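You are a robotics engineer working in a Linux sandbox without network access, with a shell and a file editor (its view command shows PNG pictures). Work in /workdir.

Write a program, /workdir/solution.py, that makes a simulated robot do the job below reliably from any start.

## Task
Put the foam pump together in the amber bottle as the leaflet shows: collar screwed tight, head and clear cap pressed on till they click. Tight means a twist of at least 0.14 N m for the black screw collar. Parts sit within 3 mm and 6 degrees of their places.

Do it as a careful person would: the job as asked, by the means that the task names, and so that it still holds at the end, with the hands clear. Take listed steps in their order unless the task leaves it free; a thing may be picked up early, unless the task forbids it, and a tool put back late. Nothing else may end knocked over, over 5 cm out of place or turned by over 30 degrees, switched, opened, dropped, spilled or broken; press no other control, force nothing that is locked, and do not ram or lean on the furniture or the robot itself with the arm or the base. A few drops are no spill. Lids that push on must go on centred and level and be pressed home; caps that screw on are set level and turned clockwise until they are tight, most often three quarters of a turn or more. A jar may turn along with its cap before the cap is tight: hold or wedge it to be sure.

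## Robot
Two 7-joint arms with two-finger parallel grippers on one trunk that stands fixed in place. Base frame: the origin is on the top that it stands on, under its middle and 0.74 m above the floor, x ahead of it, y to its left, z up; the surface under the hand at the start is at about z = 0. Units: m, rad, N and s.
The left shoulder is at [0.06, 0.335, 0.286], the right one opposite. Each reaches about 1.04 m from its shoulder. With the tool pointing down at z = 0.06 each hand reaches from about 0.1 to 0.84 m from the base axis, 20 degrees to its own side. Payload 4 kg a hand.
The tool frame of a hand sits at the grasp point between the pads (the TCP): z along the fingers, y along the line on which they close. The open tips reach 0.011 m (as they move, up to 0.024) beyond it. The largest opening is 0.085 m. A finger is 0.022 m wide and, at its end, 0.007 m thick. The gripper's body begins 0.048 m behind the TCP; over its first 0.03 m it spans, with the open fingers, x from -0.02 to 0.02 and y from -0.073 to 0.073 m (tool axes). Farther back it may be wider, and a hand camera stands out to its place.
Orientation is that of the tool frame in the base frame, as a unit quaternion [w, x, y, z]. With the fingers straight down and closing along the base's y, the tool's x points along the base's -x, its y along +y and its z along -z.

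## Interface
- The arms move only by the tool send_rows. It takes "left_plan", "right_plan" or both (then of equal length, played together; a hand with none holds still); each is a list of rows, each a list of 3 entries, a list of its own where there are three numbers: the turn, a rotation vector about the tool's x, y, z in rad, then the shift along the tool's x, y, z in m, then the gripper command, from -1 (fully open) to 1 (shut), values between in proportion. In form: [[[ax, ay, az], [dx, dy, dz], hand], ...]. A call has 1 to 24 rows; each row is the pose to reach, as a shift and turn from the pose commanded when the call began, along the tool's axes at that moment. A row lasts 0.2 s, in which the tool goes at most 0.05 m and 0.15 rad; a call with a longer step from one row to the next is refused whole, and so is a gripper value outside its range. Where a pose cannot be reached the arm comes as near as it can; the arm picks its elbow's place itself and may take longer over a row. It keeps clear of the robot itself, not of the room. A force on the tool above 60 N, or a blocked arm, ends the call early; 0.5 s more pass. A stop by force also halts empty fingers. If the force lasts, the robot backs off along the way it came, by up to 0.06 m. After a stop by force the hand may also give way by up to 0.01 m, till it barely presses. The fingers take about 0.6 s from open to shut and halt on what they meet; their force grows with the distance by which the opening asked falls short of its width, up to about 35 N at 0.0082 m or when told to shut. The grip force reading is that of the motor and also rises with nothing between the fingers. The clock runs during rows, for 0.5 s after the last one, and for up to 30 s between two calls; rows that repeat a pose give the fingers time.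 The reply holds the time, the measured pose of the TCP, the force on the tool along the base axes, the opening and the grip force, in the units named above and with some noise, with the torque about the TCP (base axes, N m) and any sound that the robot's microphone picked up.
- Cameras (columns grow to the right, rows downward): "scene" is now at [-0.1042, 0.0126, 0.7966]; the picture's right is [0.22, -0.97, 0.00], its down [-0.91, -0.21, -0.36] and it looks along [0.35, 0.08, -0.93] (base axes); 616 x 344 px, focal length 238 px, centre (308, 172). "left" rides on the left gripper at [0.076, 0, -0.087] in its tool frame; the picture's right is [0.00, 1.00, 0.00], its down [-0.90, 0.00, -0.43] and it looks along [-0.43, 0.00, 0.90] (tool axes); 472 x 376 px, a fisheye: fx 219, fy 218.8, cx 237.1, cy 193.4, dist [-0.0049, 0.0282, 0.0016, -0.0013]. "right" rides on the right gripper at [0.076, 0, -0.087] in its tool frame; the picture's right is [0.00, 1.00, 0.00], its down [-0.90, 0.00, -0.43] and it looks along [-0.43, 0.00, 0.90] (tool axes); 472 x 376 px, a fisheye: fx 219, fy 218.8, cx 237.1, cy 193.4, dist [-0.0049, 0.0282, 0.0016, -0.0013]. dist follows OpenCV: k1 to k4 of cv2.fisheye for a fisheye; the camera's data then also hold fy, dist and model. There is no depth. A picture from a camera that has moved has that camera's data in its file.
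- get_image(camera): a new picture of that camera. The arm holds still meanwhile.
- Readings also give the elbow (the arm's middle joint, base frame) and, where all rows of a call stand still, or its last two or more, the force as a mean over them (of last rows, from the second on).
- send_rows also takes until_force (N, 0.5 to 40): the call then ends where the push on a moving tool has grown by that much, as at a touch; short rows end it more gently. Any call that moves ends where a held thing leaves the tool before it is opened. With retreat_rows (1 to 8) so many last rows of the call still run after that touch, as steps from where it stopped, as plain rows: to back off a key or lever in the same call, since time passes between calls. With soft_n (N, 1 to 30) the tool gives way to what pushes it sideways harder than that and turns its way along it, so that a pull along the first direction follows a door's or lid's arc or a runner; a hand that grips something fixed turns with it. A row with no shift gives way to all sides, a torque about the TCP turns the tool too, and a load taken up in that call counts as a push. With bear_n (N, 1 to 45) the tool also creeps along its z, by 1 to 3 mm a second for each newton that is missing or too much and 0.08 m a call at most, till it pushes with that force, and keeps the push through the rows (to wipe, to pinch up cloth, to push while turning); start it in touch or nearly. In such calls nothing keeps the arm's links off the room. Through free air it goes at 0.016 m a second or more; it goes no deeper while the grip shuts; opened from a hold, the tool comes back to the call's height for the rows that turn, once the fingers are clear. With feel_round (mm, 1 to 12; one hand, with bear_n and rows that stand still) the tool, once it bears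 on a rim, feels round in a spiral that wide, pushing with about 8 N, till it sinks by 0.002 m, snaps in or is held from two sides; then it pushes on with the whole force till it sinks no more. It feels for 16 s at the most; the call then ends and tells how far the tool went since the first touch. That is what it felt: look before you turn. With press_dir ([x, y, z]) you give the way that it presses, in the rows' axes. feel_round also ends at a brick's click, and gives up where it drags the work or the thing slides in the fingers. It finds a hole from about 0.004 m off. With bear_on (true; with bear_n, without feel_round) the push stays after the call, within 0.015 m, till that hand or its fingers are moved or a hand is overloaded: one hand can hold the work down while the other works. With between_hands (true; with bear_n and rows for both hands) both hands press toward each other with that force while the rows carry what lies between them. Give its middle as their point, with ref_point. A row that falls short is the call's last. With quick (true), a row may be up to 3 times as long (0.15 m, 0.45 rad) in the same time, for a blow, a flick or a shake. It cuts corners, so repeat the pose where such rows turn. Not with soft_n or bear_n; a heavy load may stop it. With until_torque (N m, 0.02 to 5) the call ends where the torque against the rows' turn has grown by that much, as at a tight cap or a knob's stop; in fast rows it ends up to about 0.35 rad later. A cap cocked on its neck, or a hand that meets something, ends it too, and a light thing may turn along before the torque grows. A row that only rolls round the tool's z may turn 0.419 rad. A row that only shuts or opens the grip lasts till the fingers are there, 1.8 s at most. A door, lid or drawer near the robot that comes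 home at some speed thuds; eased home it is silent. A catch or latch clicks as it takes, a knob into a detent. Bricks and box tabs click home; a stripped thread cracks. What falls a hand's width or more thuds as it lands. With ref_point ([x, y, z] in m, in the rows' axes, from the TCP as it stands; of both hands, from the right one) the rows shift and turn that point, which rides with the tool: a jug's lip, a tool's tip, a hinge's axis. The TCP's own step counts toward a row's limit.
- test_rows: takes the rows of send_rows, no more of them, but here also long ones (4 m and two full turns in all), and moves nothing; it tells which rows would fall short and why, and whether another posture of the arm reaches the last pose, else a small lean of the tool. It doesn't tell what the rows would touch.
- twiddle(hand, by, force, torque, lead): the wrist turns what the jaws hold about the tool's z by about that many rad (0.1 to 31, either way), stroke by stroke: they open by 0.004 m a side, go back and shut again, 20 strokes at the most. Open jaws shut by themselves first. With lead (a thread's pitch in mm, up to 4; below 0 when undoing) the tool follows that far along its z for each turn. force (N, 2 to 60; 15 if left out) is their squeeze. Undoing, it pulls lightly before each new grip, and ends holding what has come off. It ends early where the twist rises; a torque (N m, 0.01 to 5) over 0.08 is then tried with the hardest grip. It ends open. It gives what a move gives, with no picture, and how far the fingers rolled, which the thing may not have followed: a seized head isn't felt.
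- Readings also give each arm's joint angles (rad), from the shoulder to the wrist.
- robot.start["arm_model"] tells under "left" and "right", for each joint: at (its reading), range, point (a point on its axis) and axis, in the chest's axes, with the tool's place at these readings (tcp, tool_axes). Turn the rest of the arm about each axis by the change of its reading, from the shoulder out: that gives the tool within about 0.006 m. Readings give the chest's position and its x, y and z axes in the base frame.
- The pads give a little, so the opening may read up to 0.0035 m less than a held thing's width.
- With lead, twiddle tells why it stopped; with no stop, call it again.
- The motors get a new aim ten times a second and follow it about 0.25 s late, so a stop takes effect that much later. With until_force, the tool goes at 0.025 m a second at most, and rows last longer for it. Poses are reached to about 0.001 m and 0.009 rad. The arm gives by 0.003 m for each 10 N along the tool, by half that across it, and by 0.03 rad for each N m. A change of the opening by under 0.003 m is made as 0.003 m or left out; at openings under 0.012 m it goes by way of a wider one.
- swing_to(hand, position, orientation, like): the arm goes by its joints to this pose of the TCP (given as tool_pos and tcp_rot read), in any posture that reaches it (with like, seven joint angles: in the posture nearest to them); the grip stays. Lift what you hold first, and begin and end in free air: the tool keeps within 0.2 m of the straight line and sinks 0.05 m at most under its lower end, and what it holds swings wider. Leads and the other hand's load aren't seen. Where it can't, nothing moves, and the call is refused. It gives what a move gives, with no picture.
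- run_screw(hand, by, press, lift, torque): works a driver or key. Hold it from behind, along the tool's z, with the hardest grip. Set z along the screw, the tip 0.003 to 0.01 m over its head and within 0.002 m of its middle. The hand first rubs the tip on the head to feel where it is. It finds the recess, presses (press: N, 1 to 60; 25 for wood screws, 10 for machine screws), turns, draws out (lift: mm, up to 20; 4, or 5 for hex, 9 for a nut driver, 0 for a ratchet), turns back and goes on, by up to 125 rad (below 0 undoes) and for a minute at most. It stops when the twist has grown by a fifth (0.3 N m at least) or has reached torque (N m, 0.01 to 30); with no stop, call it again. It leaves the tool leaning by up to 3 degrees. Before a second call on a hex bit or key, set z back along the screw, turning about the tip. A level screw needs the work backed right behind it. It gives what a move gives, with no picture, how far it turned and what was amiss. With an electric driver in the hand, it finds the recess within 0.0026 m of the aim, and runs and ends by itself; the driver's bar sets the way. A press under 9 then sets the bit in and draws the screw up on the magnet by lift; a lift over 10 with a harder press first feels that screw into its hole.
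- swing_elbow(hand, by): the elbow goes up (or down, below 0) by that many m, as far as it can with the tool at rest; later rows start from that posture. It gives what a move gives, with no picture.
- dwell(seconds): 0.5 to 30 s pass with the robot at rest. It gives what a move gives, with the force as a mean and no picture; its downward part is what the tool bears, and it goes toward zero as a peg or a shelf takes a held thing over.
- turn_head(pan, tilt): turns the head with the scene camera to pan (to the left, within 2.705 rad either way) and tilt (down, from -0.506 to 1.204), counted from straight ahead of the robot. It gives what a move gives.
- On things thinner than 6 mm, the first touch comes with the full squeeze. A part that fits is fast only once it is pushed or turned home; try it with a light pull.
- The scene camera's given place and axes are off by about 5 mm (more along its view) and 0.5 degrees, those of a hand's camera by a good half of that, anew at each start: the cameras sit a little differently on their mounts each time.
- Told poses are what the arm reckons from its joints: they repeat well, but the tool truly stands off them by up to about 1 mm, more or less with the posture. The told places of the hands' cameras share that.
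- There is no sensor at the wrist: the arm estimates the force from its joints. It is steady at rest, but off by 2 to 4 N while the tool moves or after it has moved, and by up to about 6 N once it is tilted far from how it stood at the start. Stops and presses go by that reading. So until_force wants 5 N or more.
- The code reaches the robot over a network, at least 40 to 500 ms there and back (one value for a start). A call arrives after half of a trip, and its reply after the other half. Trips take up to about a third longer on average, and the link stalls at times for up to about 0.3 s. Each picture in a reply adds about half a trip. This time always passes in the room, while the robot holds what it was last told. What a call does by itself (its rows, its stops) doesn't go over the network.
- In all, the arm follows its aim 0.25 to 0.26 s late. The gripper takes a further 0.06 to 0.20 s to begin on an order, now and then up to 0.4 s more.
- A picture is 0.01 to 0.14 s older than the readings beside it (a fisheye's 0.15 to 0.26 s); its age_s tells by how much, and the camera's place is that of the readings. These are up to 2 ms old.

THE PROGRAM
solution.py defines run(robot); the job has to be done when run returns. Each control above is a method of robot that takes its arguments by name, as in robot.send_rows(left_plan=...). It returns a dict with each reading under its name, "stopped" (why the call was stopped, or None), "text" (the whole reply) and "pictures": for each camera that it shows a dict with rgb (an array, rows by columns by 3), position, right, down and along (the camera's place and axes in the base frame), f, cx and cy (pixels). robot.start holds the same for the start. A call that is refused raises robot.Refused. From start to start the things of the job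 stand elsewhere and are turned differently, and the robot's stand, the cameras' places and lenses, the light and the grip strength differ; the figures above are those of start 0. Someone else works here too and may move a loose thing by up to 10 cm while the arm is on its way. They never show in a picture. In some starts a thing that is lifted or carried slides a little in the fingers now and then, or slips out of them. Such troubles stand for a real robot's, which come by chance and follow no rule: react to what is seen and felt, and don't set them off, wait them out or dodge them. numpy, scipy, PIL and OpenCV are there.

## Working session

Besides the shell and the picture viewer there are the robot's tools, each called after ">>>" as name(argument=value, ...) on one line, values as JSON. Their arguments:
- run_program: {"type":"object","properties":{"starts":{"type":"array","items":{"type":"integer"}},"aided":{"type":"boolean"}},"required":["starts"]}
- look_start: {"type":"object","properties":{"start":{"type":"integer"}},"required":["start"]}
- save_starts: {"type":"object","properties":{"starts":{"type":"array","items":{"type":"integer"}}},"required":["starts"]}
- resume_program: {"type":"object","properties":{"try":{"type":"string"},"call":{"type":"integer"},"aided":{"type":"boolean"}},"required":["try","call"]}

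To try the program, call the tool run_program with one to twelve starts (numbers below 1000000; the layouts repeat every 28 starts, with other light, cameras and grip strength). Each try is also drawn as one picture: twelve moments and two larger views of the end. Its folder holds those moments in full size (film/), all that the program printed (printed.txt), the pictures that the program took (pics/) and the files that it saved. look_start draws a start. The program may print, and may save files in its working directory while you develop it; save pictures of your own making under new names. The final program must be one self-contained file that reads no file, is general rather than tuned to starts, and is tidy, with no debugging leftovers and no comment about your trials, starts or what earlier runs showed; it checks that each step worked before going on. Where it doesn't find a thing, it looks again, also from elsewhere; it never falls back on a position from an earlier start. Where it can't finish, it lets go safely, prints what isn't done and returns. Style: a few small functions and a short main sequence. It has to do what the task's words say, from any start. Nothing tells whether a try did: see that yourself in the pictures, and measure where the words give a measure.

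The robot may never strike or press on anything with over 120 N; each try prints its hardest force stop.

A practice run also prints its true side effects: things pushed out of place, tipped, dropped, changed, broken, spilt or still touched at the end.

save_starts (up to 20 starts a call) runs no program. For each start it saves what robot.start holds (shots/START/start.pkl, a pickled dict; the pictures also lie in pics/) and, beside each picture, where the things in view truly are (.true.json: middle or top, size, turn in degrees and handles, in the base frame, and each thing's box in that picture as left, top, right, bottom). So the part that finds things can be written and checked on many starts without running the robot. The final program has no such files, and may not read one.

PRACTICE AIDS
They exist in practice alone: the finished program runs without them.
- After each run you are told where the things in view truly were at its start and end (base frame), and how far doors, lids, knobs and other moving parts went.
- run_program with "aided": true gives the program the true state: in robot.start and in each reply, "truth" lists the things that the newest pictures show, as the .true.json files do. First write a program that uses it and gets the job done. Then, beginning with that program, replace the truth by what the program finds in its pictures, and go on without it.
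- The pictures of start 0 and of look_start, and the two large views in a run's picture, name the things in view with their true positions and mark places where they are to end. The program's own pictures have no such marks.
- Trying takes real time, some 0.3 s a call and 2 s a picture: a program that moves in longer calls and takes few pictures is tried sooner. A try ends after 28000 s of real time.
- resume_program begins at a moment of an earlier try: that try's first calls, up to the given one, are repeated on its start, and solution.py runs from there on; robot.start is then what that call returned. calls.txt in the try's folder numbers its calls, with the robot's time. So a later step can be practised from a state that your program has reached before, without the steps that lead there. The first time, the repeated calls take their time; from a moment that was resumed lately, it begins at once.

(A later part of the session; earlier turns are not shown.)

```bash
cd /workdir && cat src/f_bench.py src/g_watch.py
```

```text
# ---------------------------------------------------------------- the two arms in the room

def best_of(options, count):
    """The cheapest of the first few options that exist; an option begins with its cost."""
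    return min(itertools.islice(filter(None, options), count), key=lambda option: option[0], default=None)


class Bench:
    """The arms, what is known of the room and the things, and moves that keep clear of them."""

    def __init__(self, robot):
        self.clues = {}       # where parts were when they got lost
        self.robot, self.arms = robot, [Arm(robot, side, self.clues) for side in ("left", "right")]
        self.room, self.table = list(TABLE), None
        self.places, self.parking = {}, {}
        self.fitted = {}      # the parts in the bottle, with the heights of their feet
        self.camera_error = np.eye(4)      # of the head's camera
        self.spout = 0 * X    # the way that the head's spout points, once it is on

    def other(self, arm):
        return self.arms[arm is self.arms[0]]

    def holder(self):
        return next((arm for arm in self.arms if arm.part), None)

    def whereabouts(self, thing):
        """The point of the table over which a thing was last known to be."""
        point = middle_of(thing, self.places[thing]) if thing in self.places else self.clues.get(thing, self.station(thing)[:3, 3])
        return point * [1, 1, 0]

    def station(self, part):
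        return self.places[BOARD] @ pose(MM * np.array(STATIONS[part]))

    def on_bottle(self, part):
        return part in self.fitted or not self.holder() and norm(self.whereabouts(part) - self.whereabouts(BOTTLE)) < 0.035

    def cocked(self, part):
        return part in self.places and self.on_bottle(part)

    def clicked(self):
        return any(arm.clicked for arm in self.arms)

    def stack(self):
        """The bottle and the parts put in so far, in the bottle's frame."""
        return BOTTLE.solids + SHOULDER + [solid for part, height in self.fitted.items() for solid in moved(pose(height * Z), part.solids)]

    def things(self, *without):
        shapes = {BOTTLE: self.stack(), LEAFLET: EASEL}
        return [solid for thing, place in self.places.items() if thing not in without for solid in moved(place, shapes.get(thing, thing.solids))]

    def solids(self, *without):
        return self.room + self.things(*without)

    def reach(self, arm, tools, solids, other=None):
        """Cost and posture for the first of some tool poses, such that the rest follow from it by short moves."""
        first = q = arm.chain.postures(tools[0])
        if not len(first):
            return None
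        other = self.other(arm).balls_at(self.parking[self.other(arm)], OPEN) if other is None else other
        bulk, room, slack = np.array([ball for ball in hand_balls(0.05) if ball[3] > 0.02]), np.ones(len(q)), np.ones(len(q))
        for tool in tools:
            q, there = arm.chain.follow(q, tool)
            room = np.minimum(room, np.where(there, arm.clearance(q, solids, other, bulk), -1))
            slack = np.minimum(slack, arm.chain.slack(q))
            good = (room > 0.003) & (slack > 0.04)
            first, q, room, slack = first[good], q[good], room[good], slack[good]
            if not len(q):
                return None
        travel = norm((first - arm.q) * JOINT_WEIGHTS, axis=1)
        detour = np.maximum(0, -arm.clearance((first + arm.q) / 2, solids, other, bulk))
        cost = (0.3 if arm.part else 0.12) * travel + 5 * detour + 25 * np.maximum(0, 0.04 - room)
        cost += 3 * np.maximum(0, 0.3 - slack) + 2 * np.maximum(0, 0.4 - np.abs(q[:, 5]))
        cost += 10 * np.maximum(0, 0.11 - apart(link_balls(*arm.chain.forward(q)[:2]), other))
        cost += sum(np.maximum(0, 2 - norm((first - posture) * JOINT_WEIGHTS, axis=1)) for posture in arm.shunned)
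        return cost.min(), first[cost.argmin()]

    def clearance(self, arm):
        solids, other, hand = self.solids(), self.other(arm).balls(), arm.hand()
        return lambda q: arm.clearance(q, solids, other, hand)

    def low_clearance(self, arm, goal):
        """Clearance on a way that keeps a load low and well over the table, as far as the way's ends do."""
        zone, clearance = [(self.table[0], self.table[1] - [0.15, 0.15, 0.2])], self.clearance(arm)

        def outside(q):
            return np.maximum(0, distance(arm.chain.forward(q)[0][:, :3, 3], zone))
        leeway = outside(np.array([arm.q, goal])).max() + 0.025
        return lambda q: np.minimum(clearance(q), leeway - outside(q))

    def way(self, arm, q, margins=(0.025, 0.018, 0.012, 0.008), rounds=60):
        tests = [(self.low_clearance(arm, q), 0.02)] * bool(arm.part) + [(self.clearance(arm), margin) for margin in margins]
        return next(filter(None, (route(arm.chain, arm.q, q, *test, rounds) for test in tests)), [])

    def go(self, arm, q):
        """Swing an arm to a posture by a free way, found anew where the arm leaves the planned one."""
        target = arm.chain.forward(q[None])[0][0]
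        for attempt in range(4):
            if attempt:
                side = arm.chain.within(arm.q + 0.25 * random.standard_normal((40, 7)))
                all(map(arm.swing, self.way(arm, side[self.clearance(arm)(side).argmax()], rounds=10)))
            all(map(arm.swing, self.way(arm, q)))
            if np.abs(arm.tool - target).max() < 0.02:
                return
        arm.shunned.append(q)
        raise Trouble(f"no free way for the {arm.side} arm")

    def furnish(self, table):
        """Take the room from the table's outline: an edge far from the arms' bases stands at a wall with a shelf."""
        self.table, (frame, half) = block(table, [0.8, 1.22, 1]), (table, TOP.solids[0][1])
        for axis, sign in itertools.product((0, 1), (1, -1)):
            out = sign * frame[:3, axis]
            edge, facing = frame[:3, 3] @ out + half[axis], turn(Z, np.arctan2(out[1], out[0]))
            self.room.append(block(facing @ pose([edge + 0.95, 0, 0]), [1, 6, 6]))
            if min(edge - base[:3, 3] @ out for base, _ in ARM_BASES) > 0.15:
                fixtures = block(facing @ pose([edge + 0.5, 0, 0]), [1, 6, 6]), block(facing @ pose([edge + 0.3, 0, 1.645]), [1, 6, 2])
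                self.room += [solid for solid in fixtures if min(gap(arm.balls(), [solid]) for arm in self.arms) > -0.025]
        for arm in self.arms:
            for joint in (1, 2) if distance(arm.chain.points[3], self.room) < 0.08 else ():      # it can't straighten up to change sides
                (arm.chain.high if arm.q[joint] < 0 else arm.chain.low)[joint] = 0

    def choose_parking(self, arm):
        """A roomy, compact posture above the things and away from the work, and easy to get to from the way the arm stands."""
        work, clearance = (self.places[BOARD][:3, 3] + self.places[BOTTLE][:3, 3]) / 2, self.clearance(arm)

        def merit(changes):
            q = arm.chain.within(arm.q + changes)
            tool, joints, _ = arm.chain.forward(q)
            points = np.concatenate([link_balls(tool, joints)[:, 4:, :3], tool[:, None, :3, 3]], 1)
            span, heights = norm(points[..., :2] - arm.chain.points[0][:2], axis=2).max(1), points[..., 2]
            excess = np.maximum(0, [span - 0.42, 0.38 - heights.min(1), heights.max(1) - 0.8, heights[:, -1] - 0.6]).sum(0)
            away = np.minimum(distance(points, [rod(work, work + 0.6 * Z, 0)]), 0.6)
            return away.mean(1) + away.min(1) + 10 * np.minimum(clearance(q), 0.05) - 5 * excess - 0.05 * norm(changes, axis=1)
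        options = (arm.chain.within(arm.q + climb(merit, np.array([0.9, 0.5, 0.8, 0.5, 0.5, 0.5, 0.5]), 10, 450)) for _ in range(10))
        self.parking[arm] = next((q for q in options if self.way(arm, q, [0.02], 10)), arm.q)

    def parked(self, arm):
        return np.abs(arm.q - self.parking[arm]).max() < 0.2

    def park(self, arm):
        if not self.parked(arm):
            self.go(arm, self.parking[arm])

    def send(self, arm, q):
        """Bring one arm to a posture with the other out of its way; if it hems the other in, it makes room first."""
        try:
            self.park(self.other(arm))
        except Trouble:
            self.park(arm)
            self.park(self.other(arm))
        self.go(arm, q)

    def plan_look(self, point, span, leans, arms, dislike, other=None):
        """Cost, arm and posture for a clear sight of a point; dislike puts a cost on the direction that it is seen from."""
        solids, screens = self.solids(), [solid for solid in self.things() if norm((solid[0][:3, 3] - point)[:2]) > 0.02]

        def option(arm):
            frame = turn(Z, random.uniform(0, 7)) @ turn(Y, random.uniform(*leans)) @ turn(Z, random.uniform(0, 7))
            eye = point + span * frame[:3, 2]
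            tool = pose(eye) @ frame @ TOOL_DOWN @ turn(Y, 0.15) @ pose(-CAMERA_PLACE)
            hand, sight = carry(tool, arm.hand()), [rod(eye, point + 0.05 * frame[:3, 2], 0.01)]
            in_sight = first_hit(eye, -frame[None, :3, 2], screens + MAST + ARM_BASES)[0] > span - 0.04
            clear = in_sight and gap(hand, solids + MAST + ARM_BASES) > 0.025
            found = clear and (other is None or min(apart(hand, other) - 0.03, gap(other, sight)) > 0) and self.reach(arm, [tool], solids, other)
            if found and gap(link_balls(*arm.chain.forward(found[1][None])[:2])[0], sight) > 0:
                return found[0] + dislike(frame[:3, 2]) + 0.5 * (not self.parked(self.other(arm))), arm, found[1]
        return best_of((option(arm) for _ in range(200) for arm in arms), 16)

    def plan_pick(self, arm, part, place, grasp):
        tool = place @ grasp.tool
        return self.reach(arm, [approach(tool), tool, lifted(tool, self.lift(part, place))], self.solids(part))

    def lift(self, part, place):
        """How far a part has to rise to come free of what it stands on or in."""
        balls, heights = carry(place, balls_of(part.solids)), np.arange(0.04, 0.14, 0.01)
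        free = gap(carry(pose(np.outer(heights, Z)), balls), self.solids(part)) > 0.005
        return heights[np.argmax(free)]

    def plan_put(self, arm, part, grasp, count=24):
        """Cost, posture and the part's pose at its seat."""
        solids, hand = self.solids(part, BOTTLE), hand_balls(grasp.band.width + 0.008)
        rise = self.hover_height(part)

        def option(yaw):
            seat = lifted(self.places[BOTTLE], part.seat) @ turn(Z, yaw)
            tools = lifted(seat @ grasp.tool, np.array([rise, 0.0, 0.05]))
            found = gap(carry(tools, hand), solids + MAST + ARM_BASES).min() > 0.008 and self.reach(arm, tools, solids)
            return found and (*found, seat)
        return best_of(map(option, around(24)[np.arange(24) * 7 % 24]), count)

    def hover_height(self, part):
        """How far above its seat a part is well clear of the bottle and what sticks out of it."""
        return top_of(self.stack()) + 0.025 - part.seat

    def plan_direct(self, part, place, count=8):
        """Cost, arm, grasp and posture for taking a part from this place so that it can go straight into the bottle."""
        puts = {}

        def option(grasp, arm):
            pick, key = self.plan_pick(arm, part, place, grasp), (arm, *np.round(grasp.tool[2, :3], 2))
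            if pick and key not in puts:
                puts[key] = self.plan_put(arm, part, grasp, 3)
            return pick and puts[key] and (grasp.cost + pick[0] + puts[key][0], arm, grasp, pick[1])
        choices = grasps(part, place, self.solids(part), self.stack())
        return best_of((option(grasp, arm) for grasp in choices for arm in self.arms), count)

    def free_spots(self, arm, part):
        """Some free places on the table, best first: roomy, near the bottle and in easy reach, above all of this arm."""
        grid = np.stack(np.meshgrid(np.arange(0.1, 0.6, 0.025), np.arange(-0.6, 0.5, 0.025), [0.012]), -1).reshape(-1, 3)
        things = self.solids(part)[1:] + MAST + ARM_BASES
        room = np.minimum(distance(grid[:, None] + np.outer([0, 0.08], Z), things).min(1), -distance(grid, [self.table]))
        spans = np.array([norm((grid - own.chain.points[0])[:, :2], axis=1) for own in (arm, self.other(arm))])
        behind = distance(np.linspace(grid, self.over_bottle(0), 12), moved(self.places[LEAFLET], EASEL)).min(0) < 0.04
        cost = 20 * np.maximum(0, 0.11 - room) + norm(grid - self.places[BOTTLE][:3, 3], axis=1)
        cost += [10, 1] @ np.maximum(0, np.abs(spans - 0.46) - 0.17) + random.uniform(0, 0.1, len(grid)) + 10 * behind
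        for _ in range(8):
            spot = grid[np.argmin(cost + 100 * (room < 0.05))]
            room[norm(grid - spot, axis=1) < 0.06] = 0
            yield spot * [1, 1, 0]

    def set_downs(self, arm, part, grasp, stance):
        """Cost, posture and the part's pose for setting it on its foot, its side or its top, at one free place after the other."""
        solids = self.solids(part)
        hand = np.vstack([hand_points(grasp.band.width), hand_points(grasp.band.width + WIDE)])

        def option(spot, yaw):
            place = pose(spot) @ turn(Z, yaw) @ rest
            tools = lifted(place @ grasp.tool, np.array([0.05, 0.001]))
            clear = gap(carry(tools, hand), solids + MAST + ARM_BASES).min() > 0.5 * MM
            found = clear and self.reach(arm, tools, solids)
            return found and (*found, place)
        rest = {"foot": np.eye(4), "side": lying(part) @ turn(Z, -np.arctan2(grasp.tool[1, 2], grasp.tool[0, 2])), "top": upended(part)}[stance]
        spots = self.free_spots(arm, part) if (rest @ grasp.tool)[2, 2] < -0.2 else []
        return filter(None, (best_of((option(spot, yaw) for yaw in around(12)), 6) for spot in spots))

    def plan_set_down(self, arm, stances):
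        """The first way to set the held part down from which it can go straight into the bottle, or else the first of all."""
        plans, spare = itertools.tee(plan for stance in stances for plan in self.set_downs(arm, arm.part, arm.grasp, stance))
        return next(itertools.chain((plan for plan in plans if self.plan_direct(arm.part, plan[2], 1)), spare), None)

    def plan_shift(self, part, stance):
        """Cost, arm, grasp and posture for taking a part so that it can be set down in a better way."""
        puts = {}

        def option(grasp, arm):
            pick, key = self.plan_pick(arm, part, self.places[part], grasp), (arm, *np.round(grasp.tool[2], 3))
            if pick and key not in puts:
                puts[key] = next(self.set_downs(arm, part, grasp, stance), None)
            return pick and puts[key] and (grasp.cost + pick[0] + puts[key][0], arm, grasp, pick[1])
        choices = grasps(part, self.places[part], self.solids(part))
        return best_of((option(grasp, arm) for grasp in choices for arm in self.arms), 4)

    def plan_above(self, arm, point, other=None, count=12):
        """Cost, arm, posture and tool pose for working straight down on a point; beside the other arm's hold, with room for strokes."""
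< truncated lines 255-358 >
...thing as it would show among the others, at about this place or in the open."""
    others, shape = MAST[:3] + ARM_BASES + bench.things(thing) + screens, assembly(bench) if thing is BOTTLE else thing
    return [Match(shape, view, others, nearby(others, middle_of(thing, place), 0.04 * (thing is not BOARD))) for view in views]


def assembly(bench):
    """The bottle with what shows of the parts in it, as one thing."""
    frames = [(pose(height * Z), part) for part, height in bench.fitted.items() if part is not SPRING]
    return replace(BOTTLE, solids=BOTTLE.solids + [solid for frame, part in frames for solid in moved(frame, part.solids)],
                   holes=[hole for frame, part in frames[-1:] for hole in moved(frame, part.holes)])


def ground_of(bench):
    return moved(bench.table[0], TOP.solids) + (moved(bench.places[BOARD], BOARD.solids) if BOARD in bench.places else [])


def straighten(matches, place, shift, pivot, leeway):
    """Move each camera on its mount, about a point that it sees right, till all views agree on a thing; give the thing's place."""
    views = [match.view for match in matches]
    mounts = list(dict.fromkeys(view.mount for view in views))
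    spread = np.hstack([freedom(BOARD, shift, 0.01)] + [leeway] * len(mounts))
    for blur, share in zip((*BLURS, 0.0), (1, 0.5, 0.2, 0.1)):
        outlines = [match.outline(place, blur) for match in matches]

        def unpack(changes):
            own, *others = np.split(changes, 1 + len(mounts), -1)
            return nudge(own, place[:3, 3]) @ place, {mount: nudge(change, pivot) for mount, change in zip(mounts, others)}

        def rate(changes):
            places, errors = unpack(changes)
            return sum(match.rate(outline, view.frame @ inv(view.frame @ errors[view.mount]) @ places, blur)
                       for view, match, outline in zip(views, matches, outlines))
        place, errors = unpack(climb(rate, share * spread, rounds=10))
        for mount in mounts:
            mount.camera_error = mount.camera_error @ errors[mount]
        for view in views:
            view.frame = view.frame @ errors[view.mount]
    return place


def scan_room(bench):
    """Find the table, the leaflet, the board and roughly the bottle with the head's camera, and with more views where it takes them."""
    views = [view_of(bench, bench.robot.start["pictures"][arm.side], arm) for arm in bench.arms]
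    places, others = {}, MAST[:3] + ARM_BASES
    for pans, tilt in (((-0.9, 0.9, 0), 1.2), ((-1.6, -0.45, 0.45), 1.0), ((-1.2, 1.3, 0), 0.8)):
        for pan in pans:
            bench.robot.turn_head(pan=pan, tilt=tilt)
            views.insert(0, view_of(bench, picture_of(bench, "scene")))
        for thing in (thing for thing in (TOP, LEAFLET, BOARD, BOTTLE) if thing not in places):
            matches = [Match(thing, view, others) for view in (views if thing is LEAFLET else views[:-2])]
            ground = moved(places[TOP], TOP.solids) if TOP in places else TABLE
            find = search(matches, 0.2 * X, 0.8, ground, count=2 if thing is TOP else 5, blurs=BLURS[:2])
            if convincing(thing, find):
                if thing is TOP:
                    find.place = straighten(matches, find.place, 0.008, 0 * Z, [0, 0, 0.006, 0.01, 0.01, 0.006])
                places[thing] = find.place
                others = others + moved(find.place, {TOP: [], LEAFLET: EASEL}.get(thing, thing.solids))
        if len(places) == 4:
            bench.furnish(places.pop(TOP))
            bench.places = places
            return
    raise Trouble("the table, the leaflet, the board and the bottle are not all in sight")


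def refit(bench, thing, views, shift=0.003):
    """Refit the board or the leaflet, either way round, and seek it anew if it is not where it was; what stands on it goes with it."""
    last = bench.places[thing]
    matches = matches_of(bench, thing, views, last)
    find = fit(matches, last, freedom(thing, shift, 3 * shift), blurs=(BLURS[0], *BLURS))
    if shift > 0.005 or not convincing(thing, find) and find.length > 300:
        start = find if convincing(thing, find) else search(matches, last[:3, 3], 0.15, TABLE)
        find = best_finds([fit(matches, start.place @ turn(Z, yaw), freedom(thing, 0.004, 0.01)) for yaw in (0, np.pi)], 1)[0]
    if convincing(thing, find) and find.length > 300:
        for other, place in bench.places.items():
            if other is thing or distance(bench.whereabouts(other), moved(last, thing.solids)) < MM:
                bench.places[other] = find.place @ inv(last) @ place


def spot(bench, thing, views, centre, radius):
    """Seek the bottle or a part in these views, on its station and on the ground within a circle; give the find if it convinces."""
    ground, station = ground_of(bench), bench.station(thing) if thing in PARTS else pose(Z)
    matches = matches_of(bench, thing, views, station)
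    find = search(matches, centre, radius, ground, count=3)
    find.place = rested(thing, find.place, ground)
    whole = sum(Match(match.thing, match.view, []).outline(find.place, 0)[1].sum() for match in matches)
    find.length = max(find.length, 0.6 * whole)      # a find that is mostly hidden proves little
    home = fit(matches, station, freedom(BOARD, 0.7 * MM, 0), blurs=BLURS[1:], rounds=3)
    find = home if home.score > 0.85 * find.score else find
    return find if convincing(thing, find) else None


def survey(bench):
    """Find the board, the bottle and the parts from above, keeping clear of where they may stand."""
    board, known, tube, views = bench.places[BOARD], bench.room, MM * np.r_[STATIONS[BARREL][:2], 0], []
    bench.room = known + [block(board, [0.6, 0.4, 0.14])] + moved(board, [rod(side * tube, side * tube + 0.135 * Z, 0.022) for side in (1, -1)])
    for arm, x in itertools.product(bench.arms, (0.15, 0.05, -0.05, -0.15)):
        with suppress(Trouble):
            views = look(bench, (board @ [x, 0, 0.03, 1])[:3], 0.27, 1, views, arms=[arm])
    bench.room = known
    require(views, "neither hand can get a sight of the board")
    refit(bench, BOARD, views, 0.008)
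    board = bench.places[BOARD]
    bench.places[BOARD] = straighten(matches_of(bench, BOARD, views, board), board, 0.002, PADS_IN_CAMERA, [0, 0, 0, 0.01, 0.01, 0.004])
    refit(bench, LEAFLET, views, 0.008)
    for thing in (BOTTLE, SEAL, GAUZE, COLLAR, PISTON, BARREL, HEAD, CAP, SPRING):
        find = spot(bench, thing, views, board[:3, 3], 0.35)
        if find:
            bench.places[thing] = find.place


def hints(bench, thing):
    """Circles in which to seek a thing: where it was last seen, then wherever on the table it seems to show from farther off."""
    centre = bench.whereabouts(thing)
    yield centre, 0.13
    grid = carry(bench.table[0], np.array(list(itertools.product((-0.27, 0, 0.27), np.linspace(-0.48, 0.48, 5), [0]))))
    for point in grid[np.argsort(norm(grid - centre, axis=1))]:
        with suppress(Trouble):
            find = spot(bench, thing, look(bench, point, 0.3, 2), point, 0.21)
            if find:
                yield middle_of(thing, find.place) * [1, 1, 0], 0.04


def locate(bench, thing):
    """Find the bottle or a part from close by; from straight above, the spring can't be told from its socket."""
    height, leans = (0.09 if thing is BOTTLE else 0.03) * Z, (0.45, 0.75) if thing is SPRING else (0, 0.6)
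    for centre, radius in hints(bench, thing):
        views = []
        with suppress(Trouble):
            for _ in range(2):
                views = look(bench, centre + height, 0.2, 2, views, leans)
                refit(bench, BOARD, views)
                refit(bench, LEAFLET, views + [view_of(bench, picture_of(bench, "scene"))])
                find = spot(bench, thing, views, centre, radius)
                require(find, "it is not there")
                centre = middle_of(thing, find.place) * [1, 1, 0]
                half_hidden = thing is SPRING and norm((centre - bench.station(SPRING)[:3, 3])[:2]) < 0.004
                if find.score > SURE[thing] / (1 + half_hidden):
                    reversed_cap = thing is CAP and find.place[:3, 2] @ bench.places.get(CAP, find.place)[:3, 2] < -0.5      # its ends look alike
                    bench.places[thing] = find.place @ upended(CAP) if reversed_cap else find.place
                    return
    raise Lost(f"the {thing.name} is nowhere to be seen")


def confirm(bench, thing, views, screens=[]):
    """Correct the place of a thing along the ground from fresh views, as far as they show it; it must not have gone."""
    place, doubt = bench.places[thing], 0.0004 if thing is SPRING else 0.002      # the spring's outline is too vague to go by
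    find = triangulate(matches_of(bench, thing, views, place, screens), place, [doubt, doubt, 0.001 if views[1:] else 0.0004])
    if find.length > 60:
        require(convincing(thing, find), f"the {thing.name} is no longer where it was")
        line_up(views, find)
        level = (place - find.place)[2, 3]
        line_up(views, replace(find, misses=[-level * Z] * len(views)))
        bench.places[thing] = lifted(find.place, level)


def watchers(bench, arm):
    """The arms that see a part held over the bottle: the one that holds it, and the other if it can easily get to look from the side."""
    helper, point = bench.other(arm), bench.over_bottle(top_of(bench.stack()) + 0.02)
    swept = np.vstack(carry(pose(np.outer([0, 0.5, 1], -bench.hover_height(arm.part) * Z)), arm.balls())) * [1, 1, 1, 1.4]
    for _ in range(3):
        plan = bench.plan_look(point, 0.24, (0.9, 1.4), [helper], lambda way: 2 - 2 * abs(way @ arm.tool[:3, 1]), swept)
        way = plan and bench.way(helper, plan[2], [0.025], 15)
        with suppress(Trouble):
            if way and all(map(helper.swing, way)):
                return [helper, arm]
    return [arm]


def check_hold(bench, arm, views):
    """Correct how the part sits between the fingers, and line the views up on it."""
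    close = fingers(arm.width) + moved(inv(arm.tool) @ bench.places[BOTTLE], bench.stack())
    matches = [Match(arm.part, view.within(arm.tool), [], close) for view in views]
    doubt = [MM, 0.3 * MM + abs(arm.width - arm.grasp.band.width) / 2, MM]
    find = triangulate(matches, inv(arm.grasp.tool), doubt)
    tip = tip_reach(arm.width) * Z
    starts = nudge(np.outer([0, 0, 0, -0.3, 0.3, -0.6, 0.6], np.r_[0 * Y, Y]), tip) @ find.place
    fits = (fit(matches, start, [0.004, 0, 0.004, 0, 0.12, 0], blurs=(BLURS[1], *BLURS[1:])) for start in starts)
    likely = [slid for slid in fits if norm(carry(slid.place @ arm.grasp.tool, tip[None]) - tip) < 0.016]      # it slides only a little
    slid = triangulate(matches, best_finds(likely or [find], 1)[0].place, doubt)
    if slid.score > 1.1 * find.score + 24 and arm.part is not SPRING:      # its outline is too vague for that
        find = slid
    if convincing(arm.part, find):
        arm.grasp.tool = inv(find.place)
        line_up(views, find)
    for view in views:
        view.within(inv(arm.tool))


def spot_fitted(bench, part, views):
    """The best find of a part at the top of the stack, seated or cocked."""
    guess = lifted(bench.places[BOTTLE], bench.fitted[part])
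    below = moved(bench.places[BOTTLE], bench.stack()[:-len(part.solids)])
    matches = [Match(part, view, MAST[:3] + ARM_BASES + bench.things(BOTTLE), below) for view in views]
    starts = [guess @ turn(Z, yaw) for yaw in around(8 if part is HEAD else 1)]
    finds = [fit(matches, start, [MM, MM, 0.002, 0.02, 0.02, 0.3 * (part is HEAD)], blurs=BLURS[1:]) for start in starts]
    if best_finds(finds, 1)[0].quality < 0.15:
        finds += [fit(matches, lifted(guess, rise), [0.003, 0.003, 0.004, 0.15, 0.15, 0.1], blurs=(BLURS[1], *BLURS[1:]))
                  for rise in np.arange(0, 0.03, 0.004)]
    return best_finds(finds, 1)[0]


def spring_shows(bench, views):
    """Whether the spring's end is seen from above in the barrel, whose empty bore is far darker than its rim."""
    def brightness(view, radius, height):
        ring = carry(bench.places[BOTTLE], radius * heading(around(24)) + height * Z)
        return sample(view.hues, view.pixels(ring)[None])[..., 2].mean()
    return np.mean([brightness(view, 0.0035, 0.118) - brightness(view, 0.013, 0.128) for view in views]) > -1.25


def label_ends(bench, view):
    """How sharply the bottle's wall turns from amber to pale at each degree round it."""
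    normals, depth, steps = heading(around(360)), view.depth(MAST[:3] + ARM_BASES + bench.things(BOTTLE)), 0
    for height in (0.026, 0.036, 0.046, 0.06):
        ring = bench.over_bottle(height) + 0.02775 * normals
        facing = np.maximum(0, (unit((view.eye - ring) * [1, 1, 0]) * normals).sum(1) - 0.35) * view.sees(ring, depth)
        pale = np.exp(sample(view.hues, view.pixels(ring)[None])[0] @ [-1, 1, 1])
        steps += facing * gaussian_filter1d(pale, 4, order=1, mode="wrap") / gaussian_filter1d(pale, 8, mode="wrap")
    return steps


def label_side(bench):
    """The way that the bottle's label faces, from a sight of one of its ends; it reaches just over half way round."""
    views = []
    for _ in range(6):
        views = look(bench, bench.over_bottle(0.08), 0.21, 1, views, (0.7, 1.2))
        confirm(bench, BOTTLE, views)
        steps = sum(label_ends(bench, view) for view in views)
        rating = np.roll(steps, 92) - np.roll(steps, -92)
        if rating.max() > 0.12:
            return heading(np.radians(rating.argmax()))
    raise Trouble("the label does not show")


def inspect(bench, part):
    """How far above its seat a part sits in the bottle, seen from two sides and in doubt from two more; infinite if it does not."""
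    views, leans = [], (0.05, 0.25) if part is SPRING else (0.4, 0.9)
    bench.fitted.setdefault(part, part.seat + part.proud)
    bench.places.pop(part, None)
    for _ in range(2):
        views = look(bench, bench.over_bottle(part.seat + part.height - 0.02), 0.18, 2, views, leans)
        confirm(bench, BOTTLE, views)
        find = spot_fitted(bench, part, views)
        top = (inv(bench.places[BOTTLE]) @ find.place @ [0, 0, part.height, 1])[:3] - (part.seat + part.height) * Z
        there = find.quality > SEATED[part] and top[2] > -0.005
        sits = norm(top[:2]) < 0.004 + part.sinks / 8 and top[2] < part.proud + part.catch + part.sinks + 0.004 and find.place[2, 2] > 0.98
        if part is SPRING and spring_shows(bench, views):
            return 0
        if part is not SPRING and there and sits:
            if part is HEAD:
                bench.spout = find.place[:3, 0] * [1, 1, 0]
            if part.sinks:
                bench.fitted[part] = part.seat + top[2] * (top[2] > HOME)
            return top[2]
    del bench.fitted[part]
    bench.clues[part] = bench.over_bottle(0)
    if there:
        bench.places[part] = find.place
    return np.inf
```

```bash
cd /workdir && md5sum solution.py && cp solution.py dev/sol_083.py && rm -rf dev/src_083 && cp -r src dev/src_083 && df -h /workdir | tail -1 && free -m && ps aux --sort=-%cpu | head -5
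```

```text
562bdc0709f0063639a0f738af778376  solution.py
/dev/vda        252G  9.9G   72G  13% /
               total        used        free      shared  buff/cache   available
Mem:            3984         370        3035          13         826        3614
Swap:              0           0           0
USER       PID %CPU %MEM    VSZ   RSS TTY      STAT START   TIME COMMAND
root        50  1.0  0.0      0     0 ?        S    02:49  12:18 [kswapd0]
root         1  0.4  0.3  66860 14504 ?        S<Ll 02:49   5:36 /process_api --firecracker-init --addr 0.0.0.0:2024 --max-ws-buffer-size 32768 --block-local-connections --log-vsock-port 5002 --control-vsock-port 5001 --listen-vsock-port 2024 --tcp-readiness-only --auth-required
root     11857  0.1  0.0      0     0 ?        I    22:59   0:01 [kdamond.0]
```

>>> run_program(starts=[420,422,423,425,427,428,430,432,435,436,439,443])

```text
start 420: the program ran to its end; ended at 1271 s after 480 calls; force stops 0; side effects: none; picture: runs/083_start420/film.png
truly, at the start (base frame, m): amber bottle middle [0.168, 0.183, 0.057], turned -71.0 degrees; neck seal middle [0.112, 0.015, 0.026], turned -90.0 degrees; pump barrel middle [0.208, -0.236, 0.016], turned -108.0 degrees; pump spring middle [0.112, -0.055, 0.035], turned -90.0 degrees; teal piston middle [0.208, 0.049, 0.035], turned 17.0 degrees; yellow gauze insert middle [0.112, -0.125, 0.031], turned -90.0 degrees; black screw collar middle [0.192, -0.055, 0.028], turned -90.0 degrees; white pump head middle [0.114, -0.261, 0.015], turned -71.0 degrees; clear dust cap middle [0.192, -0.125, 0.036], turned -90.0 degrees; leaflet middle [0.405, 0.17, 0.133], turned -99.0 degrees
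truly, at the end (base frame, m): amber bottle middle [0.168, 0.182, 0.057], turned -72.0 degrees; teal piston middle [0.168, 0.182, 0.134], turned 48.0 degrees; black screw collar middle [0.168, 0.182, 0.119], turned -62.0 degrees; white pump head middle [0.165, 0.181, 0.161], turned -70.0 degrees; clear dust cap middle [0.168, 0.182, 0.156], turned 16.0 degrees
The pump is put together.

start 422: the program ran to its end; ended at 1569 s after 620 calls; force stops 0; side effects: none; picture: runs/083_start422/film.png
truly, at the start (base frame, m): amber bottle middle [0.141, 0.162, 0.057], turned -89.0 degrees; neck seal middle [0.111, 0.019, 0.026], turned -91.0 degrees; pump barrel middle [0.216, -0.225, 0.017], turned -55.0 degrees; pump spring middle [0.109, -0.051, 0.035], turned -91.0 degrees; teal piston middle [0.1, -0.085, 0.035], turned 138.0 degrees; yellow gauze insert middle [0.108, -0.121, 0.031], turned -91.0 degrees; black screw collar middle [0.215, 0.054, 0.024], turned 57.0 degrees; white pump head middle [0.099, -0.246, 0.011], turned -85.0 degrees; clear dust cap middle [0.239, -0.132, 0.032], turned 93.0 degrees; leaflet middle [0.423, 0.276, 0.133], turned -82.0 degrees
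truly, at the end (base frame, m): amber bottle middle [0.139, 0.161, 0.057], turned -90.0 degrees; teal piston middle [0.138, 0.16, 0.134], turned -135.0 degrees; black screw collar middle [0.139, 0.161, 0.119], turned 26.0 degrees; white pump head middle [0.135, 0.16, 0.161], turned -90.0 degrees; clear dust cap middle [0.139, 0.161, 0.156], turned 116.0 degrees; leaflet middle [0.423, 0.276, 0.133], turned -82.0 degrees
The pump is put together.

start 423: the program ran to its end; ended at 1415 s after 531 calls; force stops 0; side effects: none; picture: runs/083_start423/film.png
truly, at the start (base frame, m): amber bottle middle [0.179, 0.137, 0.057], turned -74.0 degrees; neck seal middle [0.102, 0.019, 0.026], turned -90.0 degrees; pump barrel middle [0.204, -0.224, 0.017], turned 84.0 degrees; pump spring middle [0.101, -0.051, 0.035], turned -90.0 degrees; teal piston middle [0.175, 0.049, 0.035], turned -122.0 degrees; yellow gauze insert middle [0.101, -0.121, 0.031], turned -90.0 degrees; black screw collar middle [0.181, -0.051, 0.028], turned -90.0 degrees; white pump head middle [0.098, -0.249, 0.015], turned -86.0 degrees; clear dust cap middle [0.181, -0.121, 0.036], turned -90.0 degrees; leaflet middle [0.417, 0.212, 0.133], turned -71.0 degrees; pump drying board middle [0.141, -0.086, 0.047], turned -90.0 degrees
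truly, at the end (base frame, m): amber bottle middle [0.179, 0.136, 0.057], turned -72.0 degrees; black screw collar middle [0.179, 0.136, 0.119], turned -104.0 degrees; white pump head middle [0.175, 0.134, 0.161], turned -72.0 degrees; clear dust cap middle [0.179, 0.136, 0.156], turned -108.0 degrees; leaflet middle [0.417, 0.212, 0.133], turned -71.0 degrees
The pump is put together.

start 425: the program ran to its end; ended at 1382 s after 511 calls; force stops 0; side effects: none; picture: runs/083_start425/film.png
truly, at the start (base frame, m): amber bottle middle [0.166, -0.217, 0.057], turned -41.0 degrees; neck seal middle [0.193, -0.338, 0.026], turned -49.0 degrees; pump barrel middle [0.391, -0.444, 0.072], turned -49.0 degrees; pump spring middle [0.239, -0.39, 0.035], turned -49.0 degrees; teal piston middle [0.21, -0.23, 0.009], turned 24.0 degrees; yellow gauze insert middle [0.284, -0.443, 0.031], turned -49.0 degrees; black screw collar middle [0.329, -0.306, 0.025], turned 82.0 degrees; white pump head middle [0.258, -0.421, 0.02], turned -122.0 degrees; clear dust cap middle [0.345, -0.391, 0.036], turned -49.0 degrees; leaflet middle [0.299, 0.044, 0.133], turned -49.0 degrees; pump drying board middle [0.292, -0.391, 0.047], turned -49.0 degrees
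truly, at the end (base frame, m): amber bottle middle [0.165, -0.216, 0.057], turned -43.0 degrees; black screw collar middle [0.165, -0.216, 0.119], turned 136.0 degrees; white pump head middle [0.163, -0.218, 0.161], turned -44.0 degrees; clear dust cap middle [0.165, -0.216, 0.156], turned -151.0 degrees; leaflet middle [0.299, 0.044, 0.133], turned -49.0 degrees
The pump is put together.

start 427: the program ran to its end; ended at 1113 s after 461 calls; force stops 0; side effects: none; picture: runs/083_start427/film.png
truly, at the start (base frame, m): amber bottle middle [0.193, 0.109, 0.057], turned -86.0 degrees; neck seal middle [0.112, 0.015, 0.026], turned -90.0 degrees; pump barrel middle [0.158, -0.206, 0.018], turned 166.0 degrees; pump spring middle [0.112, -0.055, 0.035], turned -90.0 degrees; teal piston middle [0.192, 0.015, 0.035], turned -90.0 degrees; yellow gauze insert middle [0.112, -0.125, 0.031], turned -90.0 degrees; black screw collar middle [0.192, -0.055, 0.028], turned -90.0 degrees; white pump head middle [0.029, -0.194, 0.011], turned 61.0 degrees; clear dust cap middle [0.242, -0.17, 0.032], turned 26.0 degrees; leaflet middle [0.405, 0.285, 0.133], turned -97.0 degrees
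truly, at the end (base frame, m): amber bottle middle [0.192, 0.11, 0.057], turned -87.0 degrees; black screw collar middle [0.192, 0.11, 0.119], turned -134.0 degrees; white pump head middle [0.189, 0.11, 0.161], turned -87.0 degrees; clear dust cap middle [0.192, 0.11, 0.156], turned 10.0 degrees; leaflet middle [0.405, 0.285, 0.133], turned -97.0 degrees
The pump is put together.

start 428: the program ran to its end; ended at 1339 s after 617 calls; force stops 0; side effects: none; picture: runs/083_start428/film.png
truly, at the start (base frame, m): amber bottle middle [0.158, 0.183, 0.057], turned -85.0 degrees; neck seal middle [0.098, 0.008, 0.026], turned -89.0 degrees; pump barrel middle [0.227, -0.263, 0.012], turned -61.0 degrees; pump spring middle [0.099, -0.062, 0.035], turned -89.0 degrees; teal piston middle [0.195, 0.099, 0.009], turned 27.0 degrees; yellow gauze insert middle [0.1, -0.132, 0.031], turned -89.0 degrees; black screw collar middle [0.101, -0.206, 0.028], turned -119.0 degrees; white pump head middle [0.064, -0.138, 0.02], turned 105.0 degrees; clear dust cap middle [0.18, -0.131, 0.036], turned -89.0 degrees; leaflet middle [0.388, 0.314, 0.133], turned -108.0 degrees
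truly, at the end (base frame, m): amber bottle middle [0.157, 0.182, 0.057], turned -87.0 degrees; teal piston middle [0.158, 0.182, 0.134], turned 52.0 degrees; black screw collar middle [0.157, 0.182, 0.119], turned 131.0 degrees; white pump head middle [0.155, 0.182, 0.161], turned -88.0 degrees; clear dust cap middle [0.157, 0.182, 0.156], turned -74.0 degrees; leaflet middle [0.388, 0.314, 0.133], turned -108.0 degrees
pump barrel: the pump barrel is no longer where it was
The pump is put together.

start 430: the program ran to its end; ended at 1980 s after 646 calls; force stops 0; side effects: none; picture: runs/083_start430/film.png
truly, at the start (base frame, m): amber bottle middle [0.121, -0.206, 0.057], turned -51.0 degrees; neck seal middle [0.183, -0.351, 0.026], turned -47.0 degrees; pump barrel middle [0.385, -0.45, 0.072], turned -47.0 degrees; pump spring middle [0.231, -0.402, 0.035], turned -47.0 degrees; teal piston middle [0.241, -0.327, 0.035], turned -39.0 degrees; black screw collar middle [0.29, -0.348, 0.028], turned -47.0 degrees; white pump head middle [0.38, -0.539, 0.015], turned -23.0 degrees; clear dust cap middle [0.337, -0.399, 0.036], turned -47.0 degrees; leaflet middle [0.312, -0.025, 0.133], turned -39.0 degrees; pump drying board middle [0.284, -0.4, 0.047], turned -47.0 degrees
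truly, at the end (base frame, m): amber bottle middle [0.116, -0.206, 0.057], turned -51.0 degrees; black screw collar middle [0.116, -0.206, 0.12], turned 3.0 degrees; white pump head middle [0.114, -0.207, 0.161], turned -55.0 degrees; clear dust cap middle [0.116, -0.206, 0.156], turned 179.0 degrees; leaflet middle [0.312, -0.025, 0.133], turned -39.0 degrees
white pump head: the white pump head is no longer where it was
The pump is put together.

start 432: the program ran to its end; ended at 1240 s after 469 calls; force stops 0; side effects: none; picture: runs/083_start432/film.png
truly, at the start (base frame, m): amber bottle middle [0.166, -0.204, 0.057], turned -27.0 degrees; neck seal middle [0.19, -0.35, 0.026], turned -40.0 degrees; pump barrel middle [0.403, -0.422, 0.072], turned -40.0 degrees; pump spring middle [0.244, -0.395, 0.035], turned -40.0 degrees; teal piston middle [0.268, -0.266, 0.035], turned -13.0 degrees; black screw collar middle [0.295, -0.333, 0.028], turned -40.0 degrees; white pump head middle [0.437, -0.551, 0.011], turned -16.0 degrees; clear dust cap middle [0.349, -0.378, 0.036], turned -40.0 degrees; leaflet middle [0.267, 0.049, 0.133], turned -32.0 degrees; pump drying board middle [0.297, -0.386, 0.047], turned -40.0 degrees
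truly, at the end (base frame, m): amber bottle middle [0.166, -0.203, 0.057], turned -29.0 degrees; black screw collar middle [0.166, -0.203, 0.119], turned -96.0 degrees; white pump head middle [0.164, -0.206, 0.161], turned -28.0 degrees; clear dust cap middle [0.166, -0.203, 0.156], turned -90.0 degrees; leaflet middle [0.267, 0.049, 0.133], turned -32.0 degrees
The pump is put together.

start 435: the program ran to its end; ended at 1235 s after 442 calls; force stops 0; side effects: none; picture: runs/083_start435/film.png
truly, at the start (base frame, m): amber bottle middle [0.163, -0.221, 0.057], turned -42.0 degrees; neck seal middle [0.202, -0.335, 0.026], turned -48.0 degrees; pump barrel middle [0.424, -0.419, 0.017], turned -171.0 degrees; pump spring middle [0.248, -0.388, 0.035], turned -48.0 degrees; teal piston middle [0.281, -0.266, 0.035], turned -84.0 degrees; yellow gauze insert middle [0.295, -0.44, 0.031], turned -48.0 degrees; black screw collar middle [0.308, -0.334, 0.028], turned -48.0 degrees; white pump head middle [0.346, -0.461, 0.02], turned 77.0 degrees; clear dust cap middle [0.355, -0.387, 0.036], turned -48.0 degrees; leaflet middle [0.333, -0.001, 0.133], turned -38.0 degrees; pump drying board middle [0.301, -0.387, 0.047], turned -48.0 degrees
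truly, at the end (base frame, m): amber bottle middle [0.161, -0.219, 0.057], turned -42.0 degrees; black screw collar middle [0.161, -0.219, 0.119], turned -57.0 degrees; white pump head middle [0.16, -0.221, 0.161], turned -43.0 degrees; clear dust cap middle [0.161, -0.219, 0.156], turned -165.0 degrees; leaflet middle [0.333, -0.001, 0.133], turned -38.0 degrees
The pump is put together.

start 436: the program ran to its end; ended at 1336 s after 540 calls; force stops 0; side effects: none; picture: runs/083_start436/film.png
truly, at the start (base frame, m): amber bottle middle [0.154, 0.119, 0.057], turned -113.0 degrees; neck seal middle [0.112, 0.015, 0.026], turned -90.0 degrees; pump barrel middle [0.209, -0.22, 0.017], turned 89.0 degrees; pump spring middle [0.112, -0.055, 0.035], turned -90.0 degrees; teal piston middle [0.172, -0.003, 0.035], turned -2.0 degrees; yellow gauze insert middle [0.112, -0.125, 0.031], turned -90.0 degrees; black screw collar middle [0.156, -0.063, 0.028], turned -5.0 degrees; white pump head middle [0.217, -0.045, 0.021], turned -159.0 degrees; clear dust cap middle [0.244, -0.133, 0.032], turned 8.0 degrees; leaflet middle [0.443, 0.29, 0.133], turned -87.0 degrees
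truly, at the end (base frame, m): amber bottle middle [0.152, 0.12, 0.057], turned -111.0 degrees; teal piston middle [0.151, 0.12, 0.134], turned -57.0 degrees; black screw collar middle [0.152, 0.12, 0.119], turned -62.0 degrees; white pump head middle [0.148, 0.121, 0.161], turned -105.0 degrees; clear dust cap middle [0.152, 0.12, 0.156], turned 29.0 degrees
The pump is put together.

start 439: the program ran to its end; ended at 1537 s after 577 calls; force stops 0; side effects: none; picture: runs/083_start439/film.png
truly, at the start (base frame, m): amber bottle middle [0.197, 0.152, 0.057], turned -123.0 degrees; neck seal middle [0.112, 0.015, 0.026], turned -90.0 degrees; pump barrel middle [0.192, -0.195, 0.072], turned -90.0 degrees; pump spring middle [0.112, -0.055, 0.035], turned -90.0 degrees; teal piston middle [0.22, 0.098, 0.009], turned -4.0 degrees; yellow gauze insert middle [0.112, -0.125, 0.031], turned -90.0 degrees; black screw collar middle [0.192, -0.055, 0.028], turned -90.0 degrees; white pump head middle [0.057, -0.156, 0.011], turned -177.0 degrees; clear dust cap middle [0.192, -0.125, 0.036], turned -90.0 degrees; leaflet middle [0.435, 0.272, 0.133], turned -89.0 degrees; pump drying board middle [0.152, -0.09, 0.047], turned -90.0 degrees
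truly, at the end (base frame, m): amber bottle middle [0.198, 0.153, 0.057], turned -124.0 degrees; black screw collar middle [0.198, 0.153, 0.119], turned -166.0 degrees; white pump head middle [0.195, 0.156, 0.161], turned -123.0 degrees; clear dust cap middle [0.198, 0.153, 0.156], turned -82.0 degrees
white pump head: it slipped out of the fingers
white pump head: it slipped out of the fingers
white pump head: it slipped out of the fingers
The pump is put together.

start 443: the program ran to its end; ended at 1466 s after 536 calls; force stops 0; side effects: none; picture: runs/083_start443/film.png
truly, at the start (base frame, m): amber bottle middle [0.204, 0.173, 0.057], turned -79.0 degrees; neck seal middle [0.112, 0.015, 0.026], turned -90.0 degrees; pump barrel middle [0.192, -0.195, 0.072], turned -90.0 degrees; pump spring middle [0.112, -0.055, 0.035], turned -90.0 degrees; teal piston middle [0.022, -0.134, 0.009], turned 91.0 degrees; yellow gauze insert middle [0.112, -0.125, 0.031], turned -90.0 degrees; black screw collar middle [0.189, 0.0, 0.028], turned -33.0 degrees; white pump head middle [0.134, -0.159, 0.02], turned 74.0 degrees; clear dust cap middle [0.192, -0.125, 0.036], turned -90.0 degrees; leaflet middle [0.408, 0.181, 0.133], turned -93.0 degrees; pump drying board middle [0.152, -0.09, 0.047], turned -90.0 degrees
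truly, at the end (base frame, m): amber bottle middle [0.204, 0.173, 0.057], turned -80.0 degrees; teal piston middle [0.204, 0.174, 0.134], turned -71.0 degrees; black screw collar middle [0.204, 0.173, 0.119], turned -119.0 degrees; white pump head middle [0.201, 0.173, 0.161], turned -80.0 degrees; clear dust cap middle [0.204, 0.173, 0.156], turned -29.0 degrees
The pump is put together.
```

```bash
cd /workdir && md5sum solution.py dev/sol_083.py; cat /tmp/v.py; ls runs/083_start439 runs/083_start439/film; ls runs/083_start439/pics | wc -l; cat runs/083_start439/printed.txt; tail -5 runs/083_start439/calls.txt
```

```text
562bdc0709f0063639a0f738af778376  solution.py
562bdc0709f0063639a0f738af778376  dev/sol_083.py
import glob,json,cv2,numpy as np,sys
B={200:(.175,-.238),202:(.179,.177),205:(.159,-.228),207:(.164,-.201),209:(.184,.136),210:(.152,.179),213:(.156,.175),216:(.185,.178),218:(.148,.119),221:(.16,.175),223:(.164,.144),225:(.173,.169)}
rows=[]
for n,(x,y) in B.items():
    crops=[];last=-9
    for k,f in enumerate(sorted(glob.glob(f'runs/080_start{n}/pics/*.png'))):
        if 'scene' in f: continue
        try: c=json.load(open(f[:-4]+'.json'))
        except Exception: continue
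        d=np.array([x,y,.115])-c['position']; l=np.array([d@c['right'],d@c['down'],d@c['along']]); r=np.hypot(*l[:2]); a=np.arctan2(r,l[2])
        if a<.42 and .125<np.linalg.norm(d)<.225:
            u=np.array([c['cx'],c['cy']])+c['f']*a*l[:2]/r
            im=cv2.imread(f); s=1.0*np.linalg.norm(d)/.18
            cr=cv2.warpAffine(im,np.array([[s,0,55-s*u[0]],[0,s,55-s*u[1]]]),(110,110),flags=cv2.INTER_CUBIC)
            if k==last+1 and crops and pair: crops[-1]=cr; pair=False
            else: crops.append(cr); pair=True
            last=k
    crops=crops[:7]; cv2.putText(crops[0],str(n),(2,12),0,.45,(0,255,255),1)
    rows.append(np.hstack(crops+[0*crops[0]]*(7-len(crops))))
cv2.imwrite("/tmp/m1.png",np.hstack([np.vstack(rows[:6]),np.vstack(rows[6:])]))
runs/083_start439:
calls.txt
film
film.png
pics
printed.txt
solution.py

runs/083_start439/film:
00_0s.png
01_52s.png
02_106s.png
03_216s.png
04_323s.png
05_497s.png
06_679s.png
07_904s.png
08_1051s.png
09_1166s.png
10_1318s.png
11_1537s.png
254
white pump head: it slipped out of the fingers
white pump head: it slipped out of the fingers
white pump head: it slipped out of the fingers
The pump is put together.
571 1510.1 s get_image
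572 1520.1 s swing_to
573 1520.2 s get_image
574 1528.8 s swing_to
575 1536.9 s swing_to
```

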